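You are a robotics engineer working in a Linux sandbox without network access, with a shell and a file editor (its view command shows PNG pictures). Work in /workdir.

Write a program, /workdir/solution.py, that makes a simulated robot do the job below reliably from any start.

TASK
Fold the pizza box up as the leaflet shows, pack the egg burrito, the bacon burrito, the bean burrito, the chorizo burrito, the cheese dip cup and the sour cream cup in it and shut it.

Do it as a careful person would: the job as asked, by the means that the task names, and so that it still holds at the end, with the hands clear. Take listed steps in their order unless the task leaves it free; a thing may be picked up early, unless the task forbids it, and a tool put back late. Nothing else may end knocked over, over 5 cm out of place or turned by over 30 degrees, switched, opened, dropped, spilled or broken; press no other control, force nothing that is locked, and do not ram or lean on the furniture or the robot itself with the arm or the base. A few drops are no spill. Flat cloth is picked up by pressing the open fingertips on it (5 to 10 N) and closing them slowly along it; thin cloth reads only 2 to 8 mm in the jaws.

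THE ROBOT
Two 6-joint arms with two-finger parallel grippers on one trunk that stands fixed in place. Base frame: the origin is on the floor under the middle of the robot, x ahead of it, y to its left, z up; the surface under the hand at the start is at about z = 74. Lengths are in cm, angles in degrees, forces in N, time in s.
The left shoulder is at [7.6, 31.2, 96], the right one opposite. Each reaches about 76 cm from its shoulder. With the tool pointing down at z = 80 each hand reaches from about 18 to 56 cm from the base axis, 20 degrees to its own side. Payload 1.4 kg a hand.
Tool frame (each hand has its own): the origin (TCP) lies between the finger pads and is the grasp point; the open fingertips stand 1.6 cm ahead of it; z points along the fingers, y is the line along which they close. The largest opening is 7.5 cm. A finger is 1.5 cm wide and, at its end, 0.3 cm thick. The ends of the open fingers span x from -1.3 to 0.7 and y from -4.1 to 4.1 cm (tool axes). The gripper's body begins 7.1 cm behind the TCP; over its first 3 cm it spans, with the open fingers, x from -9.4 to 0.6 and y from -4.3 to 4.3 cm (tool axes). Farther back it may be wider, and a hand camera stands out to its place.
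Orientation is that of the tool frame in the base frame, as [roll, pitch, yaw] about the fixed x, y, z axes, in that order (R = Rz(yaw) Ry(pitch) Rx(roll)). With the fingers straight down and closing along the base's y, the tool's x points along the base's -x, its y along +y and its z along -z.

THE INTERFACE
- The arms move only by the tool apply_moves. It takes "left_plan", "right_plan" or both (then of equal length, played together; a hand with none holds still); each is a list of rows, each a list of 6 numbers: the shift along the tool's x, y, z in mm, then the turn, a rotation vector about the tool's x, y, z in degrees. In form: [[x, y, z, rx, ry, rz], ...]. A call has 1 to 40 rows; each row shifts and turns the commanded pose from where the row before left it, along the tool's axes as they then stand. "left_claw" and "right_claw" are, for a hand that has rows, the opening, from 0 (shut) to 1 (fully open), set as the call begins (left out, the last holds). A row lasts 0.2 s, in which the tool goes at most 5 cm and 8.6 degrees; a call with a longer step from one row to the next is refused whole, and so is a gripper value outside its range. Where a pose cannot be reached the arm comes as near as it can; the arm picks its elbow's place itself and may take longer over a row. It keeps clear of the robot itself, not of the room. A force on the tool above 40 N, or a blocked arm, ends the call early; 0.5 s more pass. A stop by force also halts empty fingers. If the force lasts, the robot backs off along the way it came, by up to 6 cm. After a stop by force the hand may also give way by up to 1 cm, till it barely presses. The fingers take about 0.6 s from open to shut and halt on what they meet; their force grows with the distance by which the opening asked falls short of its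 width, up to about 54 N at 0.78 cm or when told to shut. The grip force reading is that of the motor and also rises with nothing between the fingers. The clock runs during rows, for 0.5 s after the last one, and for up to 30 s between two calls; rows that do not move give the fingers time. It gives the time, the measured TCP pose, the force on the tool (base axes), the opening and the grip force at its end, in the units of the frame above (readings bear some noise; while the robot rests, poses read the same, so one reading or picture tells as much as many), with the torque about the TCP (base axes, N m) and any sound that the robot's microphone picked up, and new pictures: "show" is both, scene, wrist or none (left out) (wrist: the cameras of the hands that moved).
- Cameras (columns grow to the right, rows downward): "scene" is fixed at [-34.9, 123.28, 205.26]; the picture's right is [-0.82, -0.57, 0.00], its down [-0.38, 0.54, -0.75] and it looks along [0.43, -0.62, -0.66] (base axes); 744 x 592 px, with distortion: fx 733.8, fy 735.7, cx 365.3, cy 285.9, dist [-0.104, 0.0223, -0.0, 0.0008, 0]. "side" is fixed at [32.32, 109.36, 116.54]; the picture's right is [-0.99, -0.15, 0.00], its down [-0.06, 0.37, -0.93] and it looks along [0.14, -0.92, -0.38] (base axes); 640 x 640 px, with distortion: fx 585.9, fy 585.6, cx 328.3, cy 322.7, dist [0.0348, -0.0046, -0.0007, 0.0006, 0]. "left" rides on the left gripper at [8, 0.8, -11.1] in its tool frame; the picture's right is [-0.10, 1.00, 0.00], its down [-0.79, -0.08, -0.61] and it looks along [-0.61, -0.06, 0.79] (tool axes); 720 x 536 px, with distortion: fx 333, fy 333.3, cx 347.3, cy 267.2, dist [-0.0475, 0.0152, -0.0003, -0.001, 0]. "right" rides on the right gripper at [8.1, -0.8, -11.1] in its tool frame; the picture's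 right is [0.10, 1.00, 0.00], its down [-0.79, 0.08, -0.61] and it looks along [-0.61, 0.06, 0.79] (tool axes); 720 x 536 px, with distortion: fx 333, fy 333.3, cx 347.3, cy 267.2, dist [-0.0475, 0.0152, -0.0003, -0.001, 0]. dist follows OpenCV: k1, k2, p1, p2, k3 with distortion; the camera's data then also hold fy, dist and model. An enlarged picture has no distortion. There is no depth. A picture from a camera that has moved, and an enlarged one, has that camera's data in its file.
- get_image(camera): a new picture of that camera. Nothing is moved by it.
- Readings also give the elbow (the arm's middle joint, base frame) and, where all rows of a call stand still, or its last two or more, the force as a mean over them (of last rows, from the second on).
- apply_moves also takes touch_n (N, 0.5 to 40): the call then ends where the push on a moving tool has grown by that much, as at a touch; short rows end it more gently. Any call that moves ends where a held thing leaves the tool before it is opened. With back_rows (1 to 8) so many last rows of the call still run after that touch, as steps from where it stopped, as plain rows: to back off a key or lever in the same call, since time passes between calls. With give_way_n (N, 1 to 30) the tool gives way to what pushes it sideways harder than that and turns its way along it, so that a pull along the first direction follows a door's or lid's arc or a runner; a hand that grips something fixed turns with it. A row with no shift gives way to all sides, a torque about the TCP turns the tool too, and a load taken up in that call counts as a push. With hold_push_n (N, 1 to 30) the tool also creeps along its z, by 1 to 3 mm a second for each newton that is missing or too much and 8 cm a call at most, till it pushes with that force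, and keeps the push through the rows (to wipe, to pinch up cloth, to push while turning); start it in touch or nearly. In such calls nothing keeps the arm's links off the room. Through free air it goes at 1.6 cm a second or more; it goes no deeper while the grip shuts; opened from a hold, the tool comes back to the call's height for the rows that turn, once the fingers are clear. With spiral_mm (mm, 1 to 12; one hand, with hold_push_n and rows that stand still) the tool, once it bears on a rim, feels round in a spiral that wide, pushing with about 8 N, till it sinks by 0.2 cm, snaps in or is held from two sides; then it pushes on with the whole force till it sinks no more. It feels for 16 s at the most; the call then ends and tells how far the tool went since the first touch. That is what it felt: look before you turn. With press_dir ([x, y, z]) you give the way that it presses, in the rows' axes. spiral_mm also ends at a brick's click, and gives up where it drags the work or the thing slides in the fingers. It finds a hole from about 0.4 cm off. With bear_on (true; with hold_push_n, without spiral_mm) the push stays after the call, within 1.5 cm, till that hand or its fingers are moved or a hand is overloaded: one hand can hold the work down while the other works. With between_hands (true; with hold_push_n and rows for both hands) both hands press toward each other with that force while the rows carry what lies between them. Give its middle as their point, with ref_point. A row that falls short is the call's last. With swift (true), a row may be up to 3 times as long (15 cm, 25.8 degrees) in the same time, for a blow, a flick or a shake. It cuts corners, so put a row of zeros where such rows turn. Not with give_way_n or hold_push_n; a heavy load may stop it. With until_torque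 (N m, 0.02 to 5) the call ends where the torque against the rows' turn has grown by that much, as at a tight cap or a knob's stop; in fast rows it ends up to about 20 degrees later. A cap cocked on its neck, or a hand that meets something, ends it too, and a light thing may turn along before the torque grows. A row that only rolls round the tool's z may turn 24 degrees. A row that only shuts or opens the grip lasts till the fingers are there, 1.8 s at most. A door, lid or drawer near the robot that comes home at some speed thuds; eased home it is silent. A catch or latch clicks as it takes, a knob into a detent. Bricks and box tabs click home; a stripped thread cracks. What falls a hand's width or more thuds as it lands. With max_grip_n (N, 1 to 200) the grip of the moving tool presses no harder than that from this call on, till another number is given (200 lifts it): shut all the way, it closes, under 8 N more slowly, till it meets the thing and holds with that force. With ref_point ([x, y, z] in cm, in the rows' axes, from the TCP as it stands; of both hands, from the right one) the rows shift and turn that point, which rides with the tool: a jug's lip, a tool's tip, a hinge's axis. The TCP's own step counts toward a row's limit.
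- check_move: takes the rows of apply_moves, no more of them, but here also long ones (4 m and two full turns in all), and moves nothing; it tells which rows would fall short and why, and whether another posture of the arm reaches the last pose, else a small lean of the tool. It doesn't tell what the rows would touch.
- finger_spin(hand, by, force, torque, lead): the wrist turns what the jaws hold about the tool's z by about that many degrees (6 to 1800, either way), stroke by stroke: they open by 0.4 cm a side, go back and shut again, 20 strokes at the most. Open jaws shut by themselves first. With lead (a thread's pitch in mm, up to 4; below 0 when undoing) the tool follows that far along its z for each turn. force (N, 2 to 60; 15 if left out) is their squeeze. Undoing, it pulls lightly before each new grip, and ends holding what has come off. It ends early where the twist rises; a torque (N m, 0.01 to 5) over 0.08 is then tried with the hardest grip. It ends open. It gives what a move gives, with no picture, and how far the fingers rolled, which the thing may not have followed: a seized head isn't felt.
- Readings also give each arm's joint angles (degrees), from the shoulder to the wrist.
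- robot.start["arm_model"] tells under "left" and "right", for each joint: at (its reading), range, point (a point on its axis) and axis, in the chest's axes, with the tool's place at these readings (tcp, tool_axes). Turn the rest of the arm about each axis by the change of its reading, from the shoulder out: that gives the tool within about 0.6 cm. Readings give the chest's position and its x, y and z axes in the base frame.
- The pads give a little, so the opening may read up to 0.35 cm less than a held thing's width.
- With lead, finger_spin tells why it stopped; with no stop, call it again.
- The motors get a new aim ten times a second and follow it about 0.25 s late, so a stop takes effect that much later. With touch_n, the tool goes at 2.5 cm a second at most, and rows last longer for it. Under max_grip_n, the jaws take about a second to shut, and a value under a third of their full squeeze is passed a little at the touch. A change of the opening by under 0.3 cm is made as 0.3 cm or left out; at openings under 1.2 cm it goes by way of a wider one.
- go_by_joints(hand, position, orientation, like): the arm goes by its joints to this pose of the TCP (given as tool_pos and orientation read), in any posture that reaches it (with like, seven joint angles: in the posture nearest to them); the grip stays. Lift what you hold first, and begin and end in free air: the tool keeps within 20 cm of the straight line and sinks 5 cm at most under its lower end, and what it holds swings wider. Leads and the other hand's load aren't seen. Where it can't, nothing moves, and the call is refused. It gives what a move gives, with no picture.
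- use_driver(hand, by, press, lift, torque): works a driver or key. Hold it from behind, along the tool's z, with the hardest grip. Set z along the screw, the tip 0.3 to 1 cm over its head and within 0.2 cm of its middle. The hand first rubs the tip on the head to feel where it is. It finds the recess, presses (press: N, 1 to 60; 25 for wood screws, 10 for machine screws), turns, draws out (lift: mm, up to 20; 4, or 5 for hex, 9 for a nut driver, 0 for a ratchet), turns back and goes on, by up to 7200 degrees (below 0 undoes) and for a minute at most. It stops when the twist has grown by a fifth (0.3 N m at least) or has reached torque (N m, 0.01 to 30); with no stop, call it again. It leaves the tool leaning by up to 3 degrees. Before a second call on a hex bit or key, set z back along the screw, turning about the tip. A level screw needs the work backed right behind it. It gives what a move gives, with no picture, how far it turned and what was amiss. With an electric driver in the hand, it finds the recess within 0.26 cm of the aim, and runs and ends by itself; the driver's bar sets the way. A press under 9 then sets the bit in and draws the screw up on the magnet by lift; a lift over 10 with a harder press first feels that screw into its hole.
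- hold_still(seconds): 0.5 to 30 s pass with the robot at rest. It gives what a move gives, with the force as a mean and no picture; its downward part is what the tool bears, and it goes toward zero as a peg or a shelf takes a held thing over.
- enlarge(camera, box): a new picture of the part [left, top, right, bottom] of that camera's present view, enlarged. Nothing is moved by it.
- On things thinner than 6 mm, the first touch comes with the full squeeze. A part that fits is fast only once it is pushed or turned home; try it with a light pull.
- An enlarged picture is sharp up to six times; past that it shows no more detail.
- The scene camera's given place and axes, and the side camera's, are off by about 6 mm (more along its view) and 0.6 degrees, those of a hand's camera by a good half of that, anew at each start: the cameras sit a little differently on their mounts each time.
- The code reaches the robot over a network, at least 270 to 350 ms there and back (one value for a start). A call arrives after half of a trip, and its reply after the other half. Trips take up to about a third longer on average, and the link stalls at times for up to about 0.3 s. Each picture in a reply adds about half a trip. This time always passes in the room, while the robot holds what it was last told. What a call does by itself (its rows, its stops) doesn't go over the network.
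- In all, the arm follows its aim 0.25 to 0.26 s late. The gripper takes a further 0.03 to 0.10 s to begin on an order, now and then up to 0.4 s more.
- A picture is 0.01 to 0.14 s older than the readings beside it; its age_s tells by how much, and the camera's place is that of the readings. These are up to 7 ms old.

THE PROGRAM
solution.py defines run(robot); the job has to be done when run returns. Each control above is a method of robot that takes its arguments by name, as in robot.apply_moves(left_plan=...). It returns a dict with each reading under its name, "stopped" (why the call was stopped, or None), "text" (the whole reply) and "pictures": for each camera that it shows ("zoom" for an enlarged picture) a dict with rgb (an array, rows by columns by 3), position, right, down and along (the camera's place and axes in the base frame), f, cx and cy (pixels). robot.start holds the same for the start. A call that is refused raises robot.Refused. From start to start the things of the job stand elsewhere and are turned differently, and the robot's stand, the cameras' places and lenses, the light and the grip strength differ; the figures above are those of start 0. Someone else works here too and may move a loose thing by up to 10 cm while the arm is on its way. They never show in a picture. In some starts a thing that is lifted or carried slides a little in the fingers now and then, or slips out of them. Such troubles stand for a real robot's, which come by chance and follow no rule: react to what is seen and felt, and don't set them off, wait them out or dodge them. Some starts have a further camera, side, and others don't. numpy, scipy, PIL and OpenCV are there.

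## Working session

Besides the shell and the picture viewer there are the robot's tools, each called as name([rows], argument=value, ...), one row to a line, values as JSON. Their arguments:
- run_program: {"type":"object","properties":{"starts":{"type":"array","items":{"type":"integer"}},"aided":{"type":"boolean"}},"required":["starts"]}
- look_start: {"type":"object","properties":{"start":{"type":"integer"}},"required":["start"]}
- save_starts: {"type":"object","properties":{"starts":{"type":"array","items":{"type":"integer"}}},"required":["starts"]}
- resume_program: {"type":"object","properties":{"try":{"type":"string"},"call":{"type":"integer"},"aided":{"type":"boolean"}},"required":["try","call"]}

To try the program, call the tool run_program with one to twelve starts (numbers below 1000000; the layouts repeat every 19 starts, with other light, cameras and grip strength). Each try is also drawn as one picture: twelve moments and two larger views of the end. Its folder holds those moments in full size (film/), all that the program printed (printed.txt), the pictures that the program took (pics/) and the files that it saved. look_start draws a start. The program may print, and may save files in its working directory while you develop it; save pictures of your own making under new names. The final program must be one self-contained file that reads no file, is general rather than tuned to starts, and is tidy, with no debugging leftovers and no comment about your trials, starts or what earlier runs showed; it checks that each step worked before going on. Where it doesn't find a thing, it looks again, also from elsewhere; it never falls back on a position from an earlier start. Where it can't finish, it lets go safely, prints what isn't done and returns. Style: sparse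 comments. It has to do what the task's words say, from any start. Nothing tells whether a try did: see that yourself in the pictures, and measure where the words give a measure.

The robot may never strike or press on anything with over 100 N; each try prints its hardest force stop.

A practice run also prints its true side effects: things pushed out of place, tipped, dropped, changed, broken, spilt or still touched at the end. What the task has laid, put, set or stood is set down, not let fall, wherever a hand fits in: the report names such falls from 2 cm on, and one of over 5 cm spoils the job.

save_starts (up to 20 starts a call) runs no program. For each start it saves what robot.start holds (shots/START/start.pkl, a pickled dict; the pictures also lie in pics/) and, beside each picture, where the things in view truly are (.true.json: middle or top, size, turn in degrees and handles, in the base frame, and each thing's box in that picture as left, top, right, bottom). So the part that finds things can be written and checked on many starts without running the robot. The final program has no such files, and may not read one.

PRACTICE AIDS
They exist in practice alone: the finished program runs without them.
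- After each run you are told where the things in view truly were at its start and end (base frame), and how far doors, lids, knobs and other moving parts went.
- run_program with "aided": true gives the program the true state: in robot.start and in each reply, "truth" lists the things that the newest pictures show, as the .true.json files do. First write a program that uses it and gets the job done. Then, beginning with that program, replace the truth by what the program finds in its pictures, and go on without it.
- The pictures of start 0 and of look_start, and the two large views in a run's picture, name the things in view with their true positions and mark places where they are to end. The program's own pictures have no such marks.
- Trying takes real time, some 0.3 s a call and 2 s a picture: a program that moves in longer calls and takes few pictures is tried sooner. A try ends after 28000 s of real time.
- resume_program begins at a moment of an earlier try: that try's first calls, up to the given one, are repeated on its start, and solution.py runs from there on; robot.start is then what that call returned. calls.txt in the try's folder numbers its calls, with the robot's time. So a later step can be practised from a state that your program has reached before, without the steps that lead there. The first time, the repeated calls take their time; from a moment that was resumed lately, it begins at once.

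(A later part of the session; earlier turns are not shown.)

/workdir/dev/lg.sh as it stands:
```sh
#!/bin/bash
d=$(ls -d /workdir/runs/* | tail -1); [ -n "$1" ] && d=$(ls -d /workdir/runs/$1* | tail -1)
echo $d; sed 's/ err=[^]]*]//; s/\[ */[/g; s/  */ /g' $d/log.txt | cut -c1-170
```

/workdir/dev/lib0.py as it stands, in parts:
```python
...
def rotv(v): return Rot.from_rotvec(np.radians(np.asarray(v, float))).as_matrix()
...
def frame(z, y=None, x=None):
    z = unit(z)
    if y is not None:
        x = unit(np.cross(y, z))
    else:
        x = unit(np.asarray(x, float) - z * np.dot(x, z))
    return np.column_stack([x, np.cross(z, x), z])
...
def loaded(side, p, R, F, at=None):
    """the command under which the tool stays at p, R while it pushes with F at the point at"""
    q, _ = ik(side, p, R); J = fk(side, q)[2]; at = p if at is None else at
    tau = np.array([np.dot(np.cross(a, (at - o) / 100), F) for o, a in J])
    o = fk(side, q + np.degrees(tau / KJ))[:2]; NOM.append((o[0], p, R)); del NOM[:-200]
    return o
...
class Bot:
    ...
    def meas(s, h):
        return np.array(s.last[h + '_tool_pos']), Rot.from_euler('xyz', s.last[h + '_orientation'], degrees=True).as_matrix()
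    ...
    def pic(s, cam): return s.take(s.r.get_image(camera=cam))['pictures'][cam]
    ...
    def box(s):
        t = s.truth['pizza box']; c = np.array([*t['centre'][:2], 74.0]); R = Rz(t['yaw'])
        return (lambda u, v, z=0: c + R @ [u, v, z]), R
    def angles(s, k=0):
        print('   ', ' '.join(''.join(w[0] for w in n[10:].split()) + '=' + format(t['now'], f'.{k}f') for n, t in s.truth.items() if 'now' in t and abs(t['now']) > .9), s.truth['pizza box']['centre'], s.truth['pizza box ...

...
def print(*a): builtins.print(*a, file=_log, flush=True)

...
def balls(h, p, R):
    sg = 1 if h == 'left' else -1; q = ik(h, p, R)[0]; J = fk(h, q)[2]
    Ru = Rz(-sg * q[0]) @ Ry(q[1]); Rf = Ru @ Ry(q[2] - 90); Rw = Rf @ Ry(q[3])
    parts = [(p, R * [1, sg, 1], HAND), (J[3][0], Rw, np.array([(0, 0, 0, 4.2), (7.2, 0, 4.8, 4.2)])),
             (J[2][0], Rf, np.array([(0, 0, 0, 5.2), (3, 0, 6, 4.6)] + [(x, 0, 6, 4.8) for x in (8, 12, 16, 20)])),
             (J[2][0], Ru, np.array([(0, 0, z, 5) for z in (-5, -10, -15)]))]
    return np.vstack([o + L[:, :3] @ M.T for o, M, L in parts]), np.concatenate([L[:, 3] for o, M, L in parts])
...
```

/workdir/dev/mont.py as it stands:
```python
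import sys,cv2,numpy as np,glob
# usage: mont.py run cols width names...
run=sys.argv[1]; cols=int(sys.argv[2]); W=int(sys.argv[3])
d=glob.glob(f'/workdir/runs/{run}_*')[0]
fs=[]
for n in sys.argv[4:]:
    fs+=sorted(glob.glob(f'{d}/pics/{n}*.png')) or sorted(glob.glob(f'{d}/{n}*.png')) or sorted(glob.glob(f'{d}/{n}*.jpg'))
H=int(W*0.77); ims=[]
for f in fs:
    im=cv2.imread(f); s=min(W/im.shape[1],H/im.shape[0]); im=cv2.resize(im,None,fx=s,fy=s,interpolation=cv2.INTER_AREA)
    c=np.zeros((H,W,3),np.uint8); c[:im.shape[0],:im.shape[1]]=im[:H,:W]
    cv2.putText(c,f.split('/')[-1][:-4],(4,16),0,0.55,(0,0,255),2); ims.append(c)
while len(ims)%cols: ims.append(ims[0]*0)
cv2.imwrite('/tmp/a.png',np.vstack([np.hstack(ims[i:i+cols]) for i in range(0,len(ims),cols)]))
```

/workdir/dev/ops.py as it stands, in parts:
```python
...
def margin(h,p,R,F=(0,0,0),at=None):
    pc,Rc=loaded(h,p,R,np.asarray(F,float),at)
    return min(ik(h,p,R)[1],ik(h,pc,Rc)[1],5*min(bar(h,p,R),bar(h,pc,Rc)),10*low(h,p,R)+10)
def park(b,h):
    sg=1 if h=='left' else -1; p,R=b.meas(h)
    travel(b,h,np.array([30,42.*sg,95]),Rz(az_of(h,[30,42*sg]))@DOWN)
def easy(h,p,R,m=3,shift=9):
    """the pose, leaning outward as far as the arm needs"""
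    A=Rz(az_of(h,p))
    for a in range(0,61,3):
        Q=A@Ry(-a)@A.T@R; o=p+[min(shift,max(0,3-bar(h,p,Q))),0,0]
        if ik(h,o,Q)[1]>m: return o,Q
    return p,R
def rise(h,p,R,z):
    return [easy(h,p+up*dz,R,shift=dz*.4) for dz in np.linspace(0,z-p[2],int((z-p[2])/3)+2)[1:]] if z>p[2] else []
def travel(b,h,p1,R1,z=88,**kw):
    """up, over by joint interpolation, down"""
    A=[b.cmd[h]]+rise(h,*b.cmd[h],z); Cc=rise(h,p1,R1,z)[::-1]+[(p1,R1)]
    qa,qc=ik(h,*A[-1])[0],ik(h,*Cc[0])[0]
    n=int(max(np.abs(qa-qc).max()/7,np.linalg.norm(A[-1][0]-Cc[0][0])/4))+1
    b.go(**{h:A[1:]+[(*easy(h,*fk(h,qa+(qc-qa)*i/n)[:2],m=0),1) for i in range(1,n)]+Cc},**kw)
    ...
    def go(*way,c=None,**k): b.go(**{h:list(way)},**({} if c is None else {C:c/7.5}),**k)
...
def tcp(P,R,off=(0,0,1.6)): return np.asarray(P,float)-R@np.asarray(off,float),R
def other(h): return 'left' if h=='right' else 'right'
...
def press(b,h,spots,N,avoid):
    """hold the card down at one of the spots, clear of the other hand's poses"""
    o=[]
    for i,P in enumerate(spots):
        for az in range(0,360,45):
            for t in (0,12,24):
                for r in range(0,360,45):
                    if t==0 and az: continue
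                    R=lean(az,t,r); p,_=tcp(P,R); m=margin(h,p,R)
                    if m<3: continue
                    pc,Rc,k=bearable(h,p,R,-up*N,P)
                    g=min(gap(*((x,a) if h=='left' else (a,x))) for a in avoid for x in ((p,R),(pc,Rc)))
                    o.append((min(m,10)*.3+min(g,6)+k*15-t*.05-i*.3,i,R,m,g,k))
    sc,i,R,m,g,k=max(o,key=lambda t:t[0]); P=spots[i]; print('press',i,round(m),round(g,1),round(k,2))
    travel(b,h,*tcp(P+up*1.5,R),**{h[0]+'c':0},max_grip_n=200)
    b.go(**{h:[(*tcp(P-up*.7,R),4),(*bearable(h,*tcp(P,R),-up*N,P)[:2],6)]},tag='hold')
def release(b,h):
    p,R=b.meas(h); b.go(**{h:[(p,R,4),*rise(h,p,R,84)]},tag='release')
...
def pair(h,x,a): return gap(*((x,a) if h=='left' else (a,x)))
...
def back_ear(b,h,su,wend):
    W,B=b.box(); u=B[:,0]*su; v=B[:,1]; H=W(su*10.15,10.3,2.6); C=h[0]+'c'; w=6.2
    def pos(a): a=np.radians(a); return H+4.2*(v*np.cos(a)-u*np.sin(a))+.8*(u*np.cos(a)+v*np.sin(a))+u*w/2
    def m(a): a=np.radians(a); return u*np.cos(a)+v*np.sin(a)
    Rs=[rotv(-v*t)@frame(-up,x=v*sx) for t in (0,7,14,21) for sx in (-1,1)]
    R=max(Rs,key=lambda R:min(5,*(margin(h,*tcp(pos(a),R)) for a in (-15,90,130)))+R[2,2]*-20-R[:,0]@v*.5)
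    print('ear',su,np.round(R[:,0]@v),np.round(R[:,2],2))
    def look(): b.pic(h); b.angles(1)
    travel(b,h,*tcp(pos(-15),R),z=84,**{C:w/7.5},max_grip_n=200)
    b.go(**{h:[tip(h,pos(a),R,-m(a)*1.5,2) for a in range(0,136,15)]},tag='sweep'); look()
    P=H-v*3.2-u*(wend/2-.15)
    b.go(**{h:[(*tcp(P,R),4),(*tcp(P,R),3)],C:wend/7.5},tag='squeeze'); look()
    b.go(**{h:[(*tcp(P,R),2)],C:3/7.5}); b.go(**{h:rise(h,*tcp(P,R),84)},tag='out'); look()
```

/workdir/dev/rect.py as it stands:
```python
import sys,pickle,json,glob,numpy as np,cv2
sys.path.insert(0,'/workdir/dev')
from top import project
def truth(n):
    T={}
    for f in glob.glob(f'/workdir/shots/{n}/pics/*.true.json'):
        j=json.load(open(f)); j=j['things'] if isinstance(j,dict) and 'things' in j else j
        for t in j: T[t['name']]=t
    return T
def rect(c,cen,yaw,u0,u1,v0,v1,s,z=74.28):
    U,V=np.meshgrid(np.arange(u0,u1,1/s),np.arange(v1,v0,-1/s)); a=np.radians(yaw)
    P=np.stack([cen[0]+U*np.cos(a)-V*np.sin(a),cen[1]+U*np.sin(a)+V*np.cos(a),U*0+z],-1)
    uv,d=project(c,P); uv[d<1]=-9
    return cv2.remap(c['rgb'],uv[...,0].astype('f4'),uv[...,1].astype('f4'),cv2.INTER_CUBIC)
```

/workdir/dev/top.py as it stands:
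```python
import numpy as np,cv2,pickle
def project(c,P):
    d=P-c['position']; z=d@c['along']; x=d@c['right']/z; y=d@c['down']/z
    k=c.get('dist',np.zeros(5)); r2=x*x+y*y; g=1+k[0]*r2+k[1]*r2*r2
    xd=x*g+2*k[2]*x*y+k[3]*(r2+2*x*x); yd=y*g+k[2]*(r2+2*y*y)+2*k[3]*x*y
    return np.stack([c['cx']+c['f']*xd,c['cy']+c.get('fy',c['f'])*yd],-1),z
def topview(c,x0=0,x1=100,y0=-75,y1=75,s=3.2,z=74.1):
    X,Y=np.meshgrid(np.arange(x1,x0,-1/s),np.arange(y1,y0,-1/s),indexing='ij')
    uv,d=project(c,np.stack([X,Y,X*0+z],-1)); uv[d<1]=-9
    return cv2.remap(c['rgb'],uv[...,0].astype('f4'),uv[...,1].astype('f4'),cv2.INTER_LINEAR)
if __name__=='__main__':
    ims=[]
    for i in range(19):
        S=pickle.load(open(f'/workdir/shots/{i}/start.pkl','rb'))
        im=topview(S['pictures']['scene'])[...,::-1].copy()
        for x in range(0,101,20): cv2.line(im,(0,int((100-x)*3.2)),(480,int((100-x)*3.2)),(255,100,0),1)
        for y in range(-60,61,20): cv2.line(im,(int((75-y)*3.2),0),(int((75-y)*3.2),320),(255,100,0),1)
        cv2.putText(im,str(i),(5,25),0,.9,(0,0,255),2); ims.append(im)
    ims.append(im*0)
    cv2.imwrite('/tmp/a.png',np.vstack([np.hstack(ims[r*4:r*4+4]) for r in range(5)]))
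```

resume_program(try="058_start10", call=208, aided=true)

```text
start 10: the program ran to its end; ended at 420 s after 25 calls; force stops 0; side effects: order box front is still touched; order box inner is still touched; picture: runs/059_start10/film.png
truly, at the start (base frame, cm): pizza box middle [39.1, -0.7, 74.1], turned 25.0 degrees; egg burrito middle [30.6, -44.4, 75.8], turned -110.0 degrees; pizza box inside top [39.0, -0.6, 74.3], turned 25.0 degrees; bacon burrito middle [26.3, -29.7, 75.8], turned 110.0 degrees; bean burrito middle [58.6, -35.5, 75.8], turned 59.0 degrees; chorizo burrito middle [43.3, -40.5, 75.8], turned 118.0 degrees; cheese dip cup middle [61.8, 28.2, 75.7], turned -179.0 degrees; sour cream cup middle [72.3, 32.2, 75.7], turned -144.0 degrees; pizza box right lid wing middle [38.5, 28.5, 74.1], turned to 0.0 degrees (shut 90.0, open 0.0); pizza box lid flap middle [22.6, 34.4, 74.1], turned to 0.0 degrees (shut 90.0, open 0.0); pizza box lid middle [27.9, 23.1, 74.1], turned to 0.0 degrees (shut 90.0, open 0.0); pizza box right back ear middle [45.2, 16.7, 74.1], turned to 0.0 degrees (shut 90.0, open 0.0); pizza box left lid wing middle [17.0, 18.4, 74.1], turned to 0.0 degrees (shut 90.0, open 0.0); pizza box back wall middle [33.4, 11.4, 74.1], turned to -0.0 degrees (shut 90.0, open 0.0); peg tin middle [38.0, -94.0, 76.2], turned -90.0 degrees; pizza box left front ear middle [33.1, -18.2, 74.1], turned to -0.0 degrees (shut 90.0, open 0.0)
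truly, at the end (base frame, cm): pizza box middle [41.5, -2.7, 74.2], turned -2.0 degrees; egg burrito middle [30.6, -44.4, 75.8], turned -110.0 degrees; pizza box inside top [41.5, -2.5, 74.3], turned -2.0 degrees; bacon burrito middle [26.3, -29.7, 75.8], turned 110.0 degrees; bean burrito middle [58.6, -35.5, 75.8], turned 59.0 degrees; chorizo burrito middle [43.3, -40.5, 75.8], turned 118.0 degrees; cheese dip cup middle [61.8, 28.2, 75.7], turned -179.0 degrees; sour cream cup middle [72.3, 32.2, 75.7], turned -144.0 degrees; pizza box inner wall middle [41.2, -12.7, 77.0], turned to 92.0 degrees (shut 90.0, open 0.0); pizza box front wall middle [41.1, -13.4, 76.9], turned to 90.1 degrees (shut 90.0, open 0.0); pizza box wall top middle [41.1, -13.0, 79.7], turned to 88.6 degrees (shut 90.0, open 0.0); pizza box left front ear middle [34.0, -12.8, 76.8], turned to 89.7 degrees (shut 90.0, open 0.0); pizza box right front ear middle [48.4, -13.3, 76.9], turned to 89.7 degrees (shut 90.0, open 0.0); pizza box right back ear middle [52.2, 10.2, 76.9], turned to 0.1 degrees (shut 90.0, open 0.0); pizza box right side middle [51.7, -3.1, 76.9], turned to 89.1 degrees (shut 90.0, open 0.0); pizza box back wall middle [42.0, 10.7, 74.2], turned to 0.0 degrees (shut 90.0, open 0.0)
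truly, parts that move: pizza box right lid wing turns from 90 (shut) to 0 (open) degrees: 0 at the start, 0 to 0 on the way, 0 at the end; pizza box lid flap turns from 90 (shut) to 0 (open) degrees: 0 at the start, 0 to 0 on the way, 0 at the end; pizza box lid turns from 90 (shut) to 0 (open) degrees: 0 at the start, 0 to 0 on the way, 0 at the end; pizza box right back ear turns from 90 (shut) to 0 (open) degrees: 0 at the start, 0 to 0.1 on the way, 0.1 at the end; pizza box left lid wing turns from 90 (shut) to 0 (open) degrees: 0 at the start, 0 to 0.3 on the way, 0.3 at the end; pizza box back wall turns from 90 (shut) to 0 (open) degrees: -0 at the start, -0.1 to 0.3 on the way, 0 at the end; pizza box left front ear turns from 90 (shut) to 0 (open) degrees: -0 at the start, -0 to 89.9 on the way, 89.7 at the end; pizza box wall top turns from 90 (shut) to 0 (open) degrees: 80.7 at the start, 80.7 to 90.9 on the way, 88.6 at the end
```

```bash
cd /workdir; bash dev/lg.sh; ls runs/059*/pics | grep -v json | tr '\n' ' '
```

```text
/workdir/runs/059_start10
resumed [array([-0.2, 0. , 0.5]), array([0.2, 0. , 0.3])]
grip 0 36 9 1.0 -1 0
#2 r p=[38.5 -11.6 81.9] F=[0.7 -0.9 0.7] w=4.52 g=0.1
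#3 r p=[38.4 -11.6 77.3] F=[0.9 -1. 1.2] w=4.52 g=0.1
#5 grip r p=[38.4 -11.6 77.3] F=[0.9 -0.8 1.6] w=0.88 g=39.1
#6 shift r p=[39.1 -13. 77.4] F=[1.2 -1.1 2.2] w=0.88 g=39.3
#7 r p=[39. -13. 77.1] F=[0.8 -1.1 -7.8] w=0.88 g=39.8
 wt=89 iw=92 fw=90 rfe=90 ls=89 rs=89 [39.4, -2.8, 74.1] 1.0 0
ear -1 1.0 [0. 0. -1.]
 gap 2.5 arms 12.5 at #10 row 21 [array([26., 11., 84.])]
 gap 1.9 arms 12.5 at #10 row 22 [array([26., 11., 83.])]
 gap 1.3 arms 12.3 at #10 row 23 [array([25., 11., 81.])]
 gap 0.8 arms 12.2 at #10 row 24 [array([25., 11., 80.])]
 gap 0.2 arms 12.2 at #10 row 25 [array([24., 11., 78.])]
#10 l p=[26.1 11.5 80.2] F=[-0.4 -0.5 -15.9] w=6.19 g=0.0
#11 sweep l p=[29.3 6.9 80.6] F=[1.5 -2.7 -13.6] w=6.15 g=0.0
 wt=89.0 iw=91.6 fw=90.4 rfe=89.9 ls=91.4 rs=89.2 lbe=105.6 [39.5, -2.8, 74.1] 1.0 0
#13 squeeze l p=[30.2 5.8 80.7] F=[0.6 -1.2 -15.2] w=2.04 g=5.7
 wt=89.0 iw=91.6 fw=90.4 rfe=89.9 ls=91.4 rs=89.2 lbe=133.7 [39.5, -2.9, 74.1] 1.0 0
#15 l p=[30. 6.1 80.7] F=[1. -1.5 -14.7] w=3.03 g=0.2
#16 out l p=[30.3 4.4 83.8] F=[-0.7 0.2 -0.6] w=3.03 g=0.0
 wt=89.0 iw=91.6 fw=90.4 rfe=89.9 ls=91.4 rs=89.2 lbe=72.8 lfe=89.9 [39.5, -2.9, 74.1] 1.0 0
ear 1 1.0 [0.12 0. -0.99]
 TXT ['the left forearm leant on something, up to 17 N', 'stopped in row 5 (right hand): the arm was blocked; the commanded pose is now the measured one']
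#18 l p=[38.3 4.1 84.2] F=[0. 0. 0.] w=6.22 g=0.2
 TXT ['the left forearm leant on something, up to 6 N']
#19 sweep l p=[48.5 5.6 78.2] F=[1.2 -1.5 -0.5] w=6.22 g=0.0
 wt=88.6 iw=92.0 fw=90.3 rfe=89.9 ls=91.4 rs=89.1 lbe=72.6 lfe=89.8 [41.8, -2.8, 74.1] -3.0 0
#21 squeeze l p=[49.4 4.9 78.3] F=[-0.6 -0.4 0. ] w=0.54 g=0.0
 wt=88.6 iw=92.0 fw=90.0 rfe=89.9 ls=91.3 rs=89.1 lbe=72.6 lfe=89.6 [41.7, -2.9, 74.1] -3.0 0
#23 l p=[49.5 4.9 78.3] F=[-0.5 -0.6 0.2] w=3.03 g=0.0
#24 out l p=[49.2 4.6 83.7] F=[0.1 -0.7 1.3] w=3.03 g=0.0
 wt=88.6 iw=92.0 fw=90.1 rfe=89.7 ls=91.3 rs=89.1 lbe=72.6 lfe=89.7 [41.5, -2.7, 74.2] -2.0 0
252_right.png 253_scene.png 256_right.png 260_scene.png 261_right.png 264_left.png 266_left.png 269_left.png 273_left.png 275_left.png 278_left.png 
```

```bash
cd /workdir; python3 dev/mont.py 059 3 520 264_left 269_left 260_scene film/05 film/06 film/08; ls runs/059*/film; grep -A22 '^# 10 ' runs/059*/text.txt | cut -c1-150
```

```text
00_341s.png
01_341s.png
02_360s.png
03_360s.png
04_371s.png
05_371s.png
06_388s.png
07_388s.png
08_413s.png
09_413s.png
10_420s.png
11_420s.png
# 10 None t: 394.6
left_tool_pos: [26.12, 11.49, 80.16]
left_orientation: [172.8, -2.3, 89.9]
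left_contact_force: [-3.4, 1.1, 21.5]
left_wrist_torque: [-0.09, -0.64, -0.16]
left_gripper_width: 6.19
left_gripper_force: 0.0
left_joint angles: [52.6, 19.3, 0.0, 126.9, 31.1, 97.1, -37.9]
left_elbow: [12.51, 21.53, 120.89]
right_tool_pos: [39.05, -13.02, 77.14]
right_orientation: [179.0, -1.7, -179.0]
right_contact_force: [0.9, 0.7, 11.7]
right_wrist_torque: [0.15, 0.31, 0.18]
right_gripper_width: 0.88
right_gripper_force: 39.4
right_joint angles: [23.9, 44.5, 0.0, 92.4, 44.3, 88.4, 22.8]
right_elbow: [24.8, -21.7, 114.79]
left joints allow a turn about the tool's z of: [10.0, -170.0]
chest position: [-0.04, 0.01, 96.0]
chest axes: [[1.0, 0.0, 0.0004], [0.0, 1.0, 0.0], [-0.0004, 0.0, 1.0]]
# 11 None t: 399.5
left_tool_pos: [29.33, 6.91, 80.58]
left_orientation: [178.2, -5.3, 91.4]
```

View /workdir/runs/059_start10/film.png

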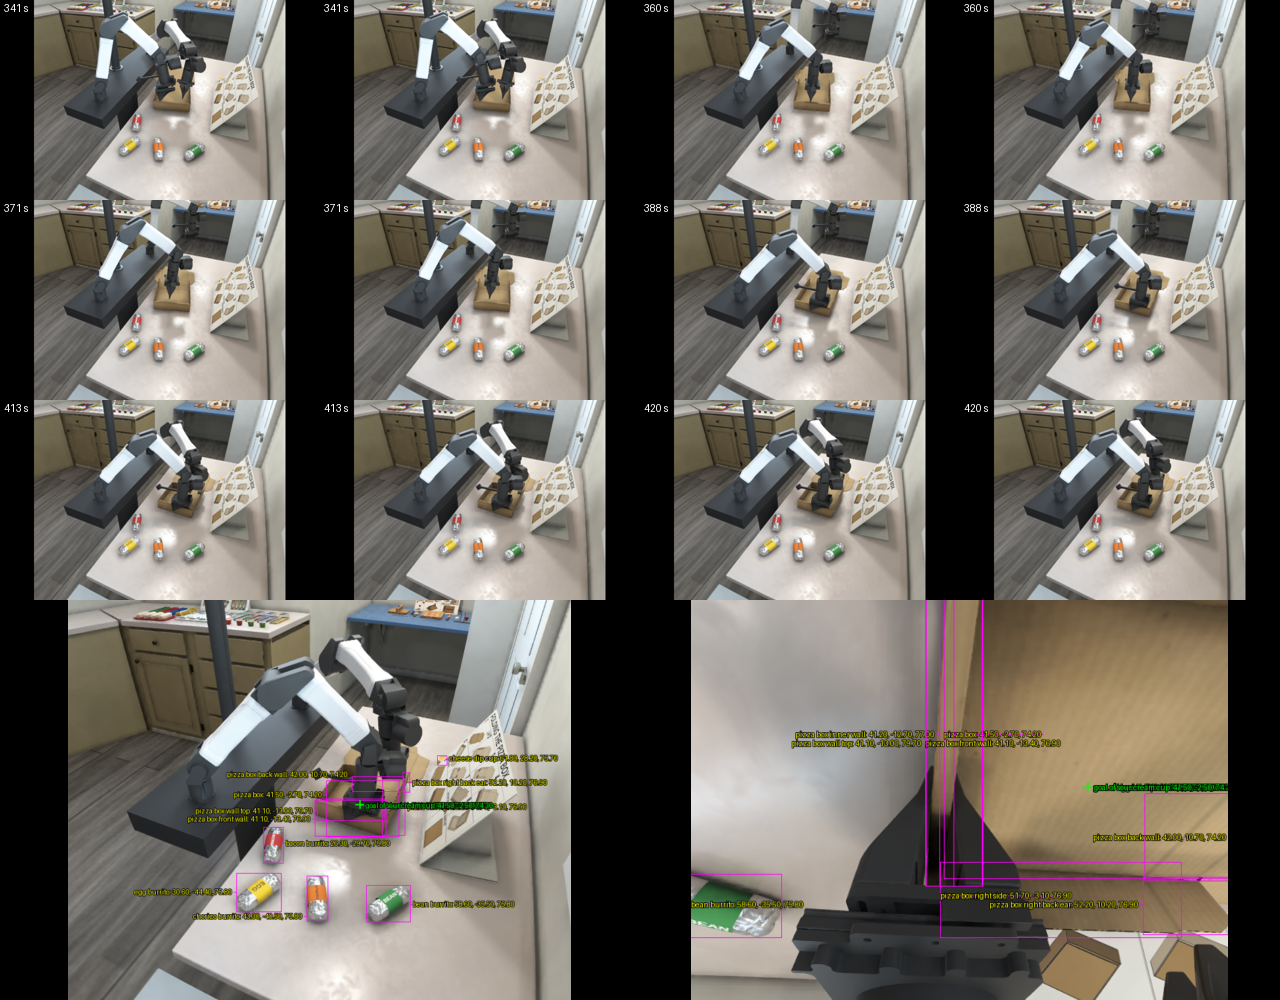

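View /tmp/a.png

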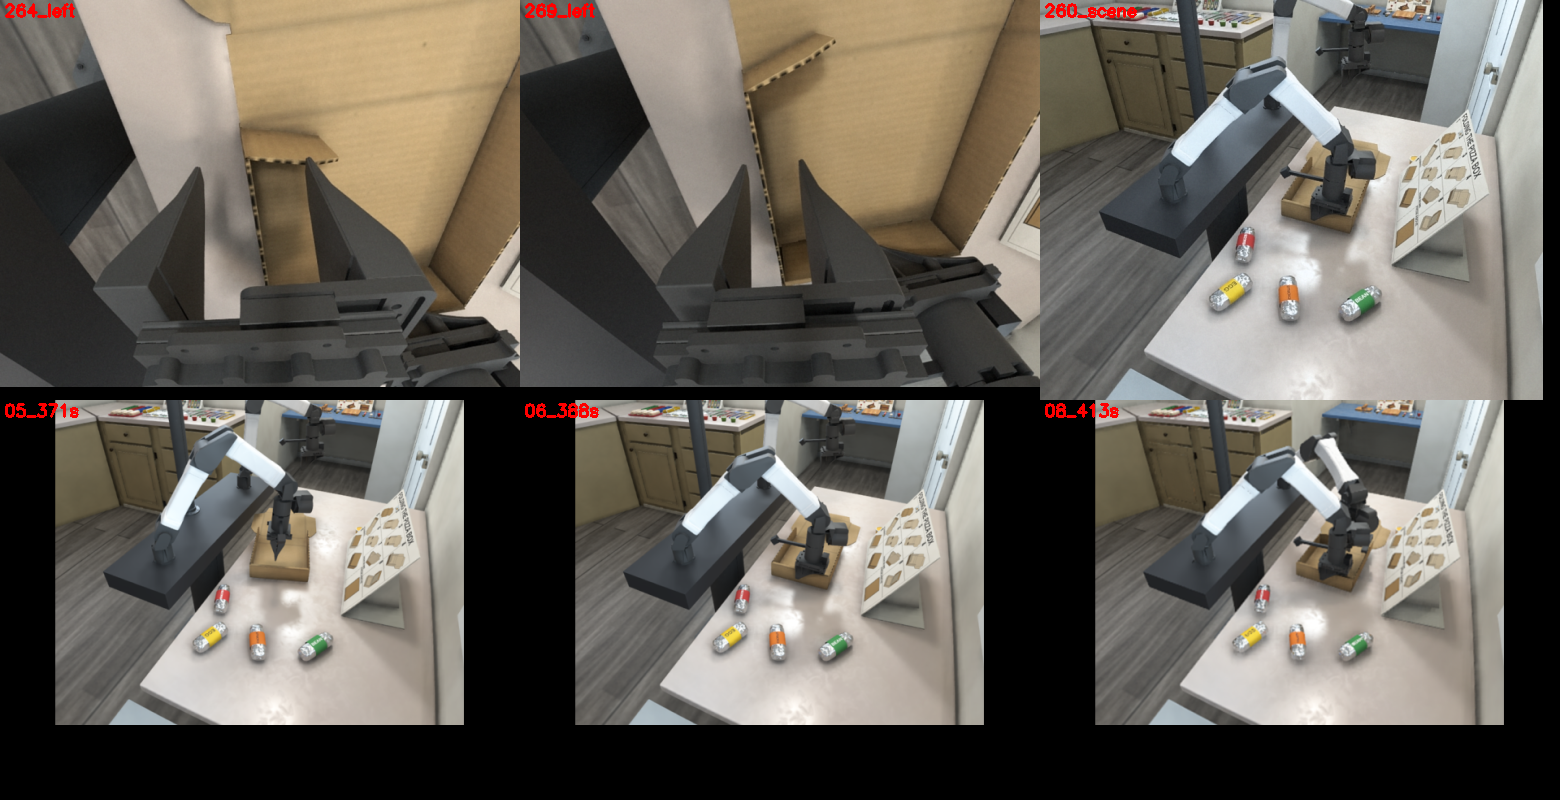

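```bash
cd /workdir; grep -A22 '^# 18 ' runs/059*/text.txt | cut -c1-170; python3 - <<'E'
import pickle,numpy as np
from scipy.spatial.transform import Rotation as Rot
np.set_printoptions(suppress=True)
for d in pickle.load(open('/workdir/runs/059_start10/data.pkl','rb')): print(d[0],np.round(d[1],1),np.round(d[3],1),np.round(Rot.from_matrix(d[4]).as_euler('xyz',degrees=True)),d[6])
E
```

```text
# 18 stopped in row 5 (right hand): the arm was blocked; the commanded pose is now the measured one t: 407.7
left_tool_pos: [38.34, 4.06, 84.21]
left_orientation: [176.2, -0.3, 90.1]
left_contact_force: [1.0, 0.1, 0.2]
left_wrist_torque: [0.03, -0.02, -0.03]
left_gripper_width: 6.22
left_gripper_force: 0.2
left_joint angles: [44.3, 40.9, 0.0, 80.8, 55.8, 92.9, -45.7]
left_elbow: [19.82, 16.49, 116.01]
right_tool_pos: [38.95, -12.82, 77.39]
right_orientation: [178.3, -2.0, -179.1]
right_contact_force: [0.5, 0.4, -0.1]
right_wrist_torque: [0.15, -0.08, 0.06]
right_gripper_width: 0.88
right_gripper_force: 39.5
right_joint angles: [23.8, 44.3, 0.0, 92.3, 44.6, 87.6, 22.9]
right_elbow: [24.7, -21.68, 114.89]
left joints allow a turn about the tool's z of: [70.0, 0.0]
the left forearm leant on something, up to 17 N
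chest position: [0.0, 0.01, 96.0]
chest axes: [[1.0, 0.0, 0.0], [0.0, 1.0, 0.0], [0.0, 0.0, 1.0]]
stops so far: 1
stopped in row 5 (right hand): the arm was blocked; the commanded pose is now the measured one
right [ 38.5 -11.6  81.9] [ 39.  -11.9  82.1] [-180.    0. -164.] [-0.3, 0.4, 1.8]
right [ 38.4 -11.6  77.3] [ 39.  -11.9  77.6] [-180.    0. -164.] [0.7, -0.3, 1.2]
right [ 38.4 -11.6  77.3] [ 39.  -11.9  77.6] [-180.    0. -164.] [-1.0, -0.9, 1.0]
right [ 39.1 -13.   77.4] [ 39.9 -13.5  77.9] [-180.    0. -180.] [1.5, 1.0, -0.6]
right [ 39.  -13.   77.1] [ 39.4 -14.   75.5] [-178.   -1. -180.] [1.8, -0.2, 13.2]
left [26.1 11.5 80.2] [24.  11.1 78.2] [180.   0.  91.] [-3.4, 1.1, 21.5]
left [29.3  6.9 80.6] [29.1  4.4 78.1] [-179.    1.   91.] [-3.4, 4.6, 16.8]
left [30.2  5.8 80.7] [29.9  4.1 78.2] [180.   0.  91.] [-4.8, 4.3, 16.2]
left [30.   6.1 80.7] [29.9  4.1 78.2] [180.   0.  91.] [-5.0, 4.2, 15.2]
left [30.3  4.4 83.8] [29.9  4.1 84. ] [-180.    0.   91.] [2.5, -2.0, -1.3]
left [38.3  4.1 84.2] [38.3  4.1 84.2] [176.  -0.  90.] [1.0, 0.1, 0.2]
left [48.5  5.6 78.2] [49.7  4.3 78.5] [171.   2.  91.] [-7.8, 5.4, 1.1]
left [49.4  4.9 78.3] [49.2  4.4 78.2] [173.   0.  91.] [-4.1, 3.7, 0.9]
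left [49.5  4.9 78.3] [49.2  4.4 78.2] [173.   0.  91.] [-3.3, 3.1, 0.1]
left [49.2  4.6 83.7] [49.2  4.4 84. ] [173.   0.  91.] [7.6, -4.8, 0.2]
```

```bash
cd /tmp; python3 - <<'E'
import sys; sys.path.insert(0,'/workdir/dev')
from ops import *
import builtins
D=pickle.load(open('/workdir/runs/059_start10/data.pkl','rb'))
l=D[10][1:3]; r=D[4][1:3]
A,ra=balls('left',*l); Bb,rb=balls('right',*r)
d=np.linalg.norm(A[:,None]-Bb,axis=2)-ra[:,None]-rb
i,j=np.unravel_index(d.argmin(),d.shape); builtins.print(d.min(),i,j,A[i],Bb[j])
E
cd /workdir; python3 dev/mont.py 059 2 760 film/08 film/10; grep -h "would meet\|leant" runs/*/text.txt | cut -c1-200 | sort | uniq -c | sort -rn | head -20
```

```text
1.5846381731980976 18 17 [ 40.67489158  -3.76827232 101.19023007] [ 44.07545022 -13.15458666 101.02804617]
      1 the left forearm leant on something, up to 6 N
      1 the left forearm leant on something, up to 17 N
      1 left hand out of reach, approached as far as the arm can: row 5 (row 5: the arm would meet the other arm; short by 0.5 cm and 1.0 degrees)
      1 left hand out of reach, approached as far as the arm can: row 29 (row 29: the arm would meet the robot's body; short by 1.5 cm and 0.0 degrees)
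      1 left hand out of reach, approached as far as the arm can: row 14 (row 14: the arm would meet the other arm; short by 0.8 cm and 0.0 degrees)
```

```bash
cd /workdir; python3 - <<'E'
import sys; sys.path.insert(0,'dev')
from rect import *
from top import topview
for n in range(19):
    T=truth(n); L=[t for k,t in T.items() if 'leaflet' in k]
    print(n,T['pizza box']['centre'][:2],T['pizza box']['yaw'],[{k:v for k,v in l.items() if k not in('name','box')} for l in L][:1], [k for k in T if 'pizza' not in k and 'burrito' not in k and 'cup' not in k])
ims=[]
for i in range(19):
    S=pickle.load(open(f'/workdir/shots/{i}/start.pkl','rb'))
    im=topview(S['pictures']['scene'],s=2.6)[...,::-1].copy()
    P=lambda x,y:(int((75-y)*2.6),int((100-x)*2.6))
    cv2.rectangle(im,P(40-15.7,-3-22.5),P(40+15.7,-3+41.1),(0,0,255),1)
    for k,t in truth(i).items():
        if 'burrito' in k or 'cup' in k: cv2.circle(im,P(*t['centre'][:2]),4,(0,255,0) if 'cup' in k else (255,0,0),-1)
    cv2.putText(im,str(i),(5,25),0,.9,(0,0,255),2); ims.append(im)
ims.append(im*0)
cv2.imwrite('/tmp/a.png',np.vstack([np.hstack(ims[r*4:r*4+4]) for r in range(5)]))
E
```

```text
0 [45.6, 11.3] 0.0 [] []
1 [33.6, -1.6] 28.0 [] []
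2 [39.3, 10.1] 10.0 [] []
3 [37.5, -8.5] -2.0 [] []
4 [40.1, 2.4] -9.0 [] ['peg tin']
5 [36.9, -4.1] 5.0 [] ['peg tin']
6 [29.0, -8.0] 7.0 [] []
7 [46.0, -10.6] 27.0 [] []
8 [33.4, -0.5] 31.0 [] []
9 [40.2, 9.0] 7.0 [] ['peg tin']
10 [39.1, -0.7] 25.0 [] ['peg tin']
11 [45.9, 1.7] -24.0 [] []
12 [42.4, 4.9] 25.0 [] []
13 [35.6, -9.3] 5.0 [] []
14 [50.8, -7.8] 26.0 [] []
15 [40.7, -10.2] 32.0 [] []
16 [43.3, -14.0] 2.0 [] []
17 [33.8, -13.8] -12.0 [] []
18 [31.9, -7.8] 10.0 [] []
```

View /tmp/a.png

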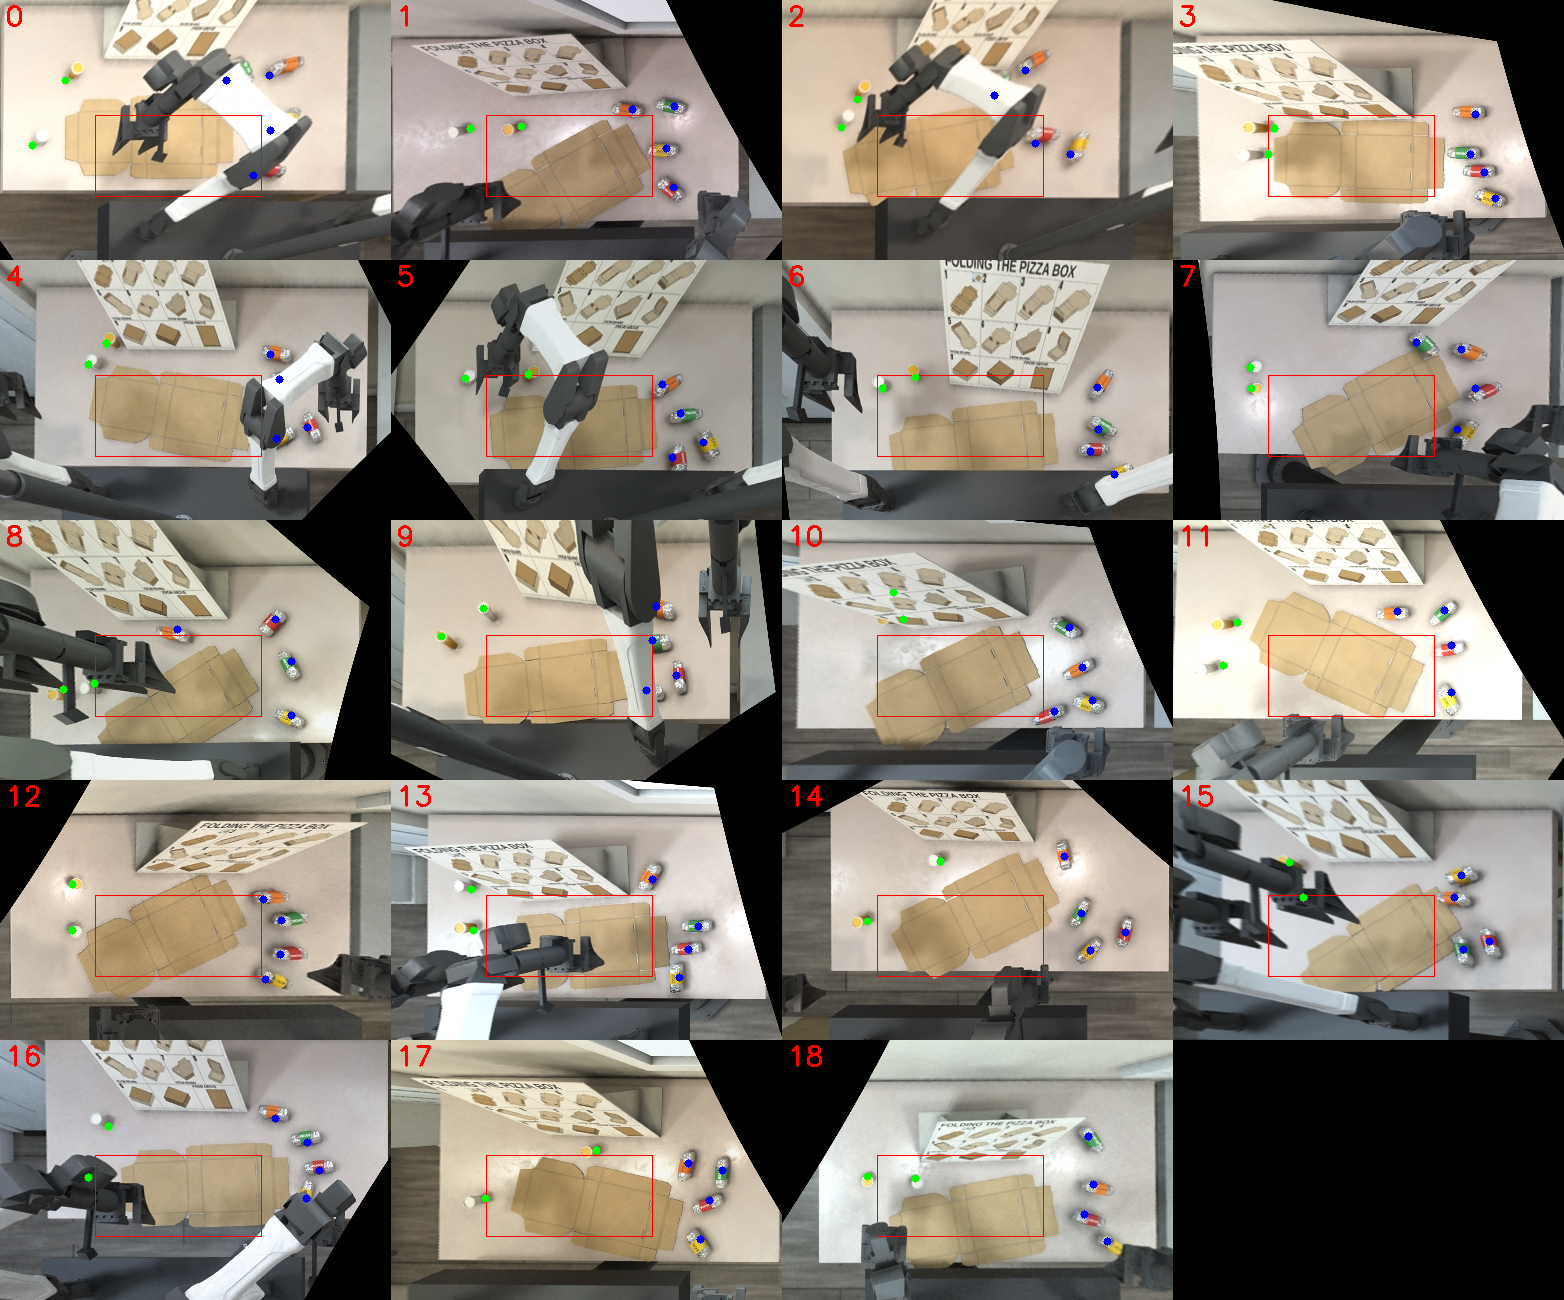

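```bash
cd /workdir; python3 - <<'E'
s=open('dev/ops.py').read()
s=s.replace("def rise(h,p,R,z):\n    return [easy(h,p+up*dz,R,shift=dz*.4)","def rise(h,p,R,z):\n    return [easy(h,p+up*dz,R,shift=max(0,dz-5)*.4)")
s=s.replace("R=max(Rs,key=lambda R:min(5,*(margin(h,*tcp(pos(a),R)) for a in (-15,90,130)))+R[2,2]*-20-R[:,0]@v*.5)","R=max(Rs,key=lambda R:min(8,*(min(margin(h,*tcp(pos(a),R)),2*pair(h,tcp(pos(a),R),b.meas(other(h)))) for a in (-15,90,130)))+R[2,2]*-20-R[:,0]@v*.5)")
s=s.replace("Rs=[rotv(-v*t)@frame(-up,x=v*sx) for t in (0,7,14,21) for sx in (-1,1)]","Rs=[rotv(-v*t)@frame(-up,x=v*sx) for t in (-14,-7,0,7,14,21) for sx in (-1,1)]")
s=s.replace("o.append((min(m,10)*.3+min(g,6)+k*15-t*.05-i*.3,i,R,m,g,k))","o.append((min(m,10)*.3+min(g,8)+k*15-t*.05-i*.3,i,R,m,g,k))")
s+='''
def tilt_up(b,h,su,end=92):
    """tip the tray about its back crease"""
    W,B=b.box(); u=B[:,0]; O=W(0,10.66,.15); P=W(su*10.15,6.,3.4); o=[]; C=h[0]+'c'
    def at(R,a): T=rotv(-u*a); return O+T@(P-O),T@R
    for sg in (1,-1):
        for t in (25,35,45,55):
            R=rotv(u*t)@frame(-up,y=u*sg); o.append((min(10,*(margin(h,*at(R,a)) for a in (0,45,end))),t,sg,R))
    m,t,sg,R=max(o,key=lambda x:x[0]-abs(x[1]-45)*.01); print('tilt',m,t,sg)
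    def look(): b.pic('side'); b.pic(h); b.angles(1)
    travel(b,h,P+up*5,R,**{C:.5},max_grip_n=200)
    b.go(**{h:[(P,R,4)]}); b.go(**{h:[(P,R,5)],C:0},tag='grip')
    for seq in ((10,20,30),(45,60),(75,end)):
        b.go(**{h:[(*loaded(h,*at(R,a),-up*8,O+u*su*10),4) for a in seq]},tag='tilt'); look()
    b.go(**{h:[(*at(R,a),3) for a in (75,60,45,30,15,0)]},tag='back'); look()
    b.go(**{h:[(P,R,3)],C:.5}); b.go(**{h:rise(h,P,R,85)}); look()
'''
open('dev/ops.py','w').write(s)
E
cat > solution.py <<'E'
import sys; sys.path.insert(0,'/workdir/dev')
from ops import *
def run(robot):
    FROM.append('059'); b=Bot(robot); b.pic('scene'); W,B=b.box(); h='right'
    p,R=b.meas(h); b.go(right=[(p,R,3)]); b.go(right=[(p,R,3)],rc=.5,max_grip_n=200); b.go(right=rise(h,p,R,84))
    av=[tcp(W(u,7,2.6),frame(-up,x=-B[:,1])) for u in (-10,0,10)]
    press(b,h,[W(0,-5,.3)],14,av)
    back_ear(b,'left',-1,1.9)
    back_ear(b,'left',1,.5)
    park(b,'left'); release(b,h)
    tilt_up(b,h,-1)
E
python3 dev/dry.py 10 39.4 -2.8 1; grep -E "gap|ear|grip|press|tilt" /tmp/dry/log.txt
```

```text
Traceback (most recent call last):
  File "/workdir/dev/dry.py", line 34, in <module>
    runpy.run_path('/workdir/solution.py')['run'](Mock()); print('dry ok')
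    ~~~~~~~~~~~~~~~~~~~~~~~~~~~~~~~~~~~~~~~~~~~~~^^^^^^^^
  File "/workdir/solution.py", line 5, in run
    p,R=b.meas(h); b.go(right=[(p,R,3)]); b.go(right=[(p,R,3)],rc=.5,max_grip_n=200); b.go(right=rise(h,p,R,84))
                                                                                      ~~~~^^^^^^^^^^^^^^^^^^^^^^
  File "/workdir/dev/lib0.py", line 100, in go
    m = min((ik(h, p, R) for p, R in P[h]), key=lambda t: t[1])
ValueError: min() iterable argument is empty
```

```bash
cd /workdir; sed -i 's/b.go(right=rise(h,p,R,84))/b.go(right=[(p,R,1)]+rise(h,p,R,84))/' solution.py; python3 dev/dry.py 10 39.4 -2.8 1; grep -E "gap|ear|grip|press|tilt" /tmp/dry/log.txt | cut -c1-120
```

```text
press 0 24 1.2 1.0
ear -1 1.0 [-0.12 -0.   -0.99]
   gap 1.8 arms 13.3 at #7  row 21 [array([25., 11., 84.])]
ear 1 -1.0 [ 0.  0. -1.]
   gap 1.2 arms 1.2 at #22 out row 0 [array([49.,  4., 81.])]
tilt -39.004669719535684 55 -1
#28 grip r p=[29.1  3.  77.4] err=[0. 0. 0.] F=[0. 0. 0.] w=0 g=10
#29 tilt r p=[29.1  5.3 79.3] err=[1.5 2.8 2.5] F=[-0.  -0.5 -8.2] w=0 g=10
#32 tilt r p=[29.1  8.2 79.8] err=[ 0.4 -0.1  2.5] F=[-0.   0.1 -8. ] w=0 g=10Traceback (most recent call last):
  File "/workdir/dev/dry.py", line 34, in <module>
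    runpy.run_path('/workdir/solution.py')['run'](Mock()); print('dry ok')
    ~~~~~~~~~~~~~~~~~~~~~~~~~~~~~~~~~~~~~~~~~~~~~^^^^^^^^
  File "/workdir/solution.py", line 11, in run
    tilt_up(b,h,-1)
    ~~~~~~~^^^^^^^^
  File "/workdir/dev/ops.py", line 280, in tilt_up
    b.go(**{h:[(*loaded(h,*at(R,a),-up*8,O+u*su*10),4) for a in seq]},tag='tilt'); look()
    ~~~~^^^^^^^^^^^^^^^^^^^^^^^^^^^^^^^^^^^^^^^^^^^^^^^^^^^^^^^^^^^^^^^^^^^^^^^^^
  File "/workdir/dev/lib0.py", line 101, in go
    if m[1] < 0: raise RuntimeError(f'REACH {h} {np.round(m[0])} {m[1]:.1f} {tag}')
                 ^^^^^^^^^^^^^^^^^^^^^^^^^^^^^^^^^^^^^^^^^^^^^^^^^^^^^^^^^^^^^^^^^^
RuntimeError: REACH right [ 67.  93.  15. 106. 101. -20.] -17.8 tilt
```

```bash
cd /workdir; cat > solution.py <<'E'
import sys; sys.path.insert(0,'/workdir/dev')
from ops import *
def run(robot):
    FROM.append('059'); b=Bot(robot); b.pic('scene'); W,B=b.box(); h='right'
    p,R=b.meas(h); b.go(right=[(p,R,3)]); b.go(right=[(p,R,3)],rc=.5,max_grip_n=200); b.go(right=[(p,R,1)]+rise(h,p,R,84))
    av=[tcp(W(u,7,2.6),frame(-up,x=-B[:,1])) for u in (-10,0,10)]
    press(b,h,[W(0,-10.2,5.8)],14,av)
    back_ear(b,'left',-1,1.9)
    back_ear(b,'left',1,.5)
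    release(b,h); park(b,h)
    tilt_up(b,'left',-1)
E
sed -i 's/for t in (25,35,45,55):/for t in (15,25,35,45,55):/' dev/ops.py
python3 dev/dry.py 10 39.4 -2.8 1; grep -E "gap|ear|grip|press|tilt" /tmp/dry/log.txt | cut -c1-120
```

```text
press 0 54 3.9 1.0
ear -1 1.0 [-0.24 -0.   -0.97]
ear 1 1.0 [ 0.12  0.   -0.99]
tilt 2.8944957613302904 35 1Traceback (most recent call last):
  File "/workdir/dev/dry.py", line 34, in <module>
    runpy.run_path('/workdir/solution.py')['run'](Mock()); print('dry ok')
    ~~~~~~~~~~~~~~~~~~~~~~~~~~~~~~~~~~~~~~~~~~~~~^^^^^^^^
  File "/workdir/solution.py", line 11, in run
    tilt_up(b,'left',-1)
    ~~~~~~~^^^^^^^^^^^^^
  File "/workdir/dev/ops.py", line 277, in tilt_up
    travel(b,h,P+up*5,R,**{C:.5},max_grip_n=200)
    ~~~~~~^^^^^^^^^^^^^^^^^^^^^^^^^^^^^^^^^^^^^^
  File "/workdir/dev/ops.py", line 25, in travel
    b.go(**{h:A[1:]+[(*easy(h,*fk(h,qa+(qc-qa)*i/n)[:2],m=0),1) for i in range(1,n)]+Cc},**kw)
    ~~~~^^^^^^^^^^^^^^^^^^^^^^^^^^^^^^^^^^^^^^^^^^^^^^^^^^^^^^^^^^^^^^^^^^^^^^^^^^^^^^^^^^^^^^
  File "/workdir/dev/lib0.py", line 101, in go
    if m[1] < 0: raise RuntimeError(f'REACH {h} {np.round(m[0])} {m[1]:.1f} {tag}')
                 ^^^^^^^^^^^^^^^^^^^^^^^^^^^^^^^^^^^^^^^^^^^^^^^^^^^^^^^^^^^^^^^^^^
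RuntimeError: REACH left [ 60.  66.  54.  91. 106. -25.] -3.5 
```

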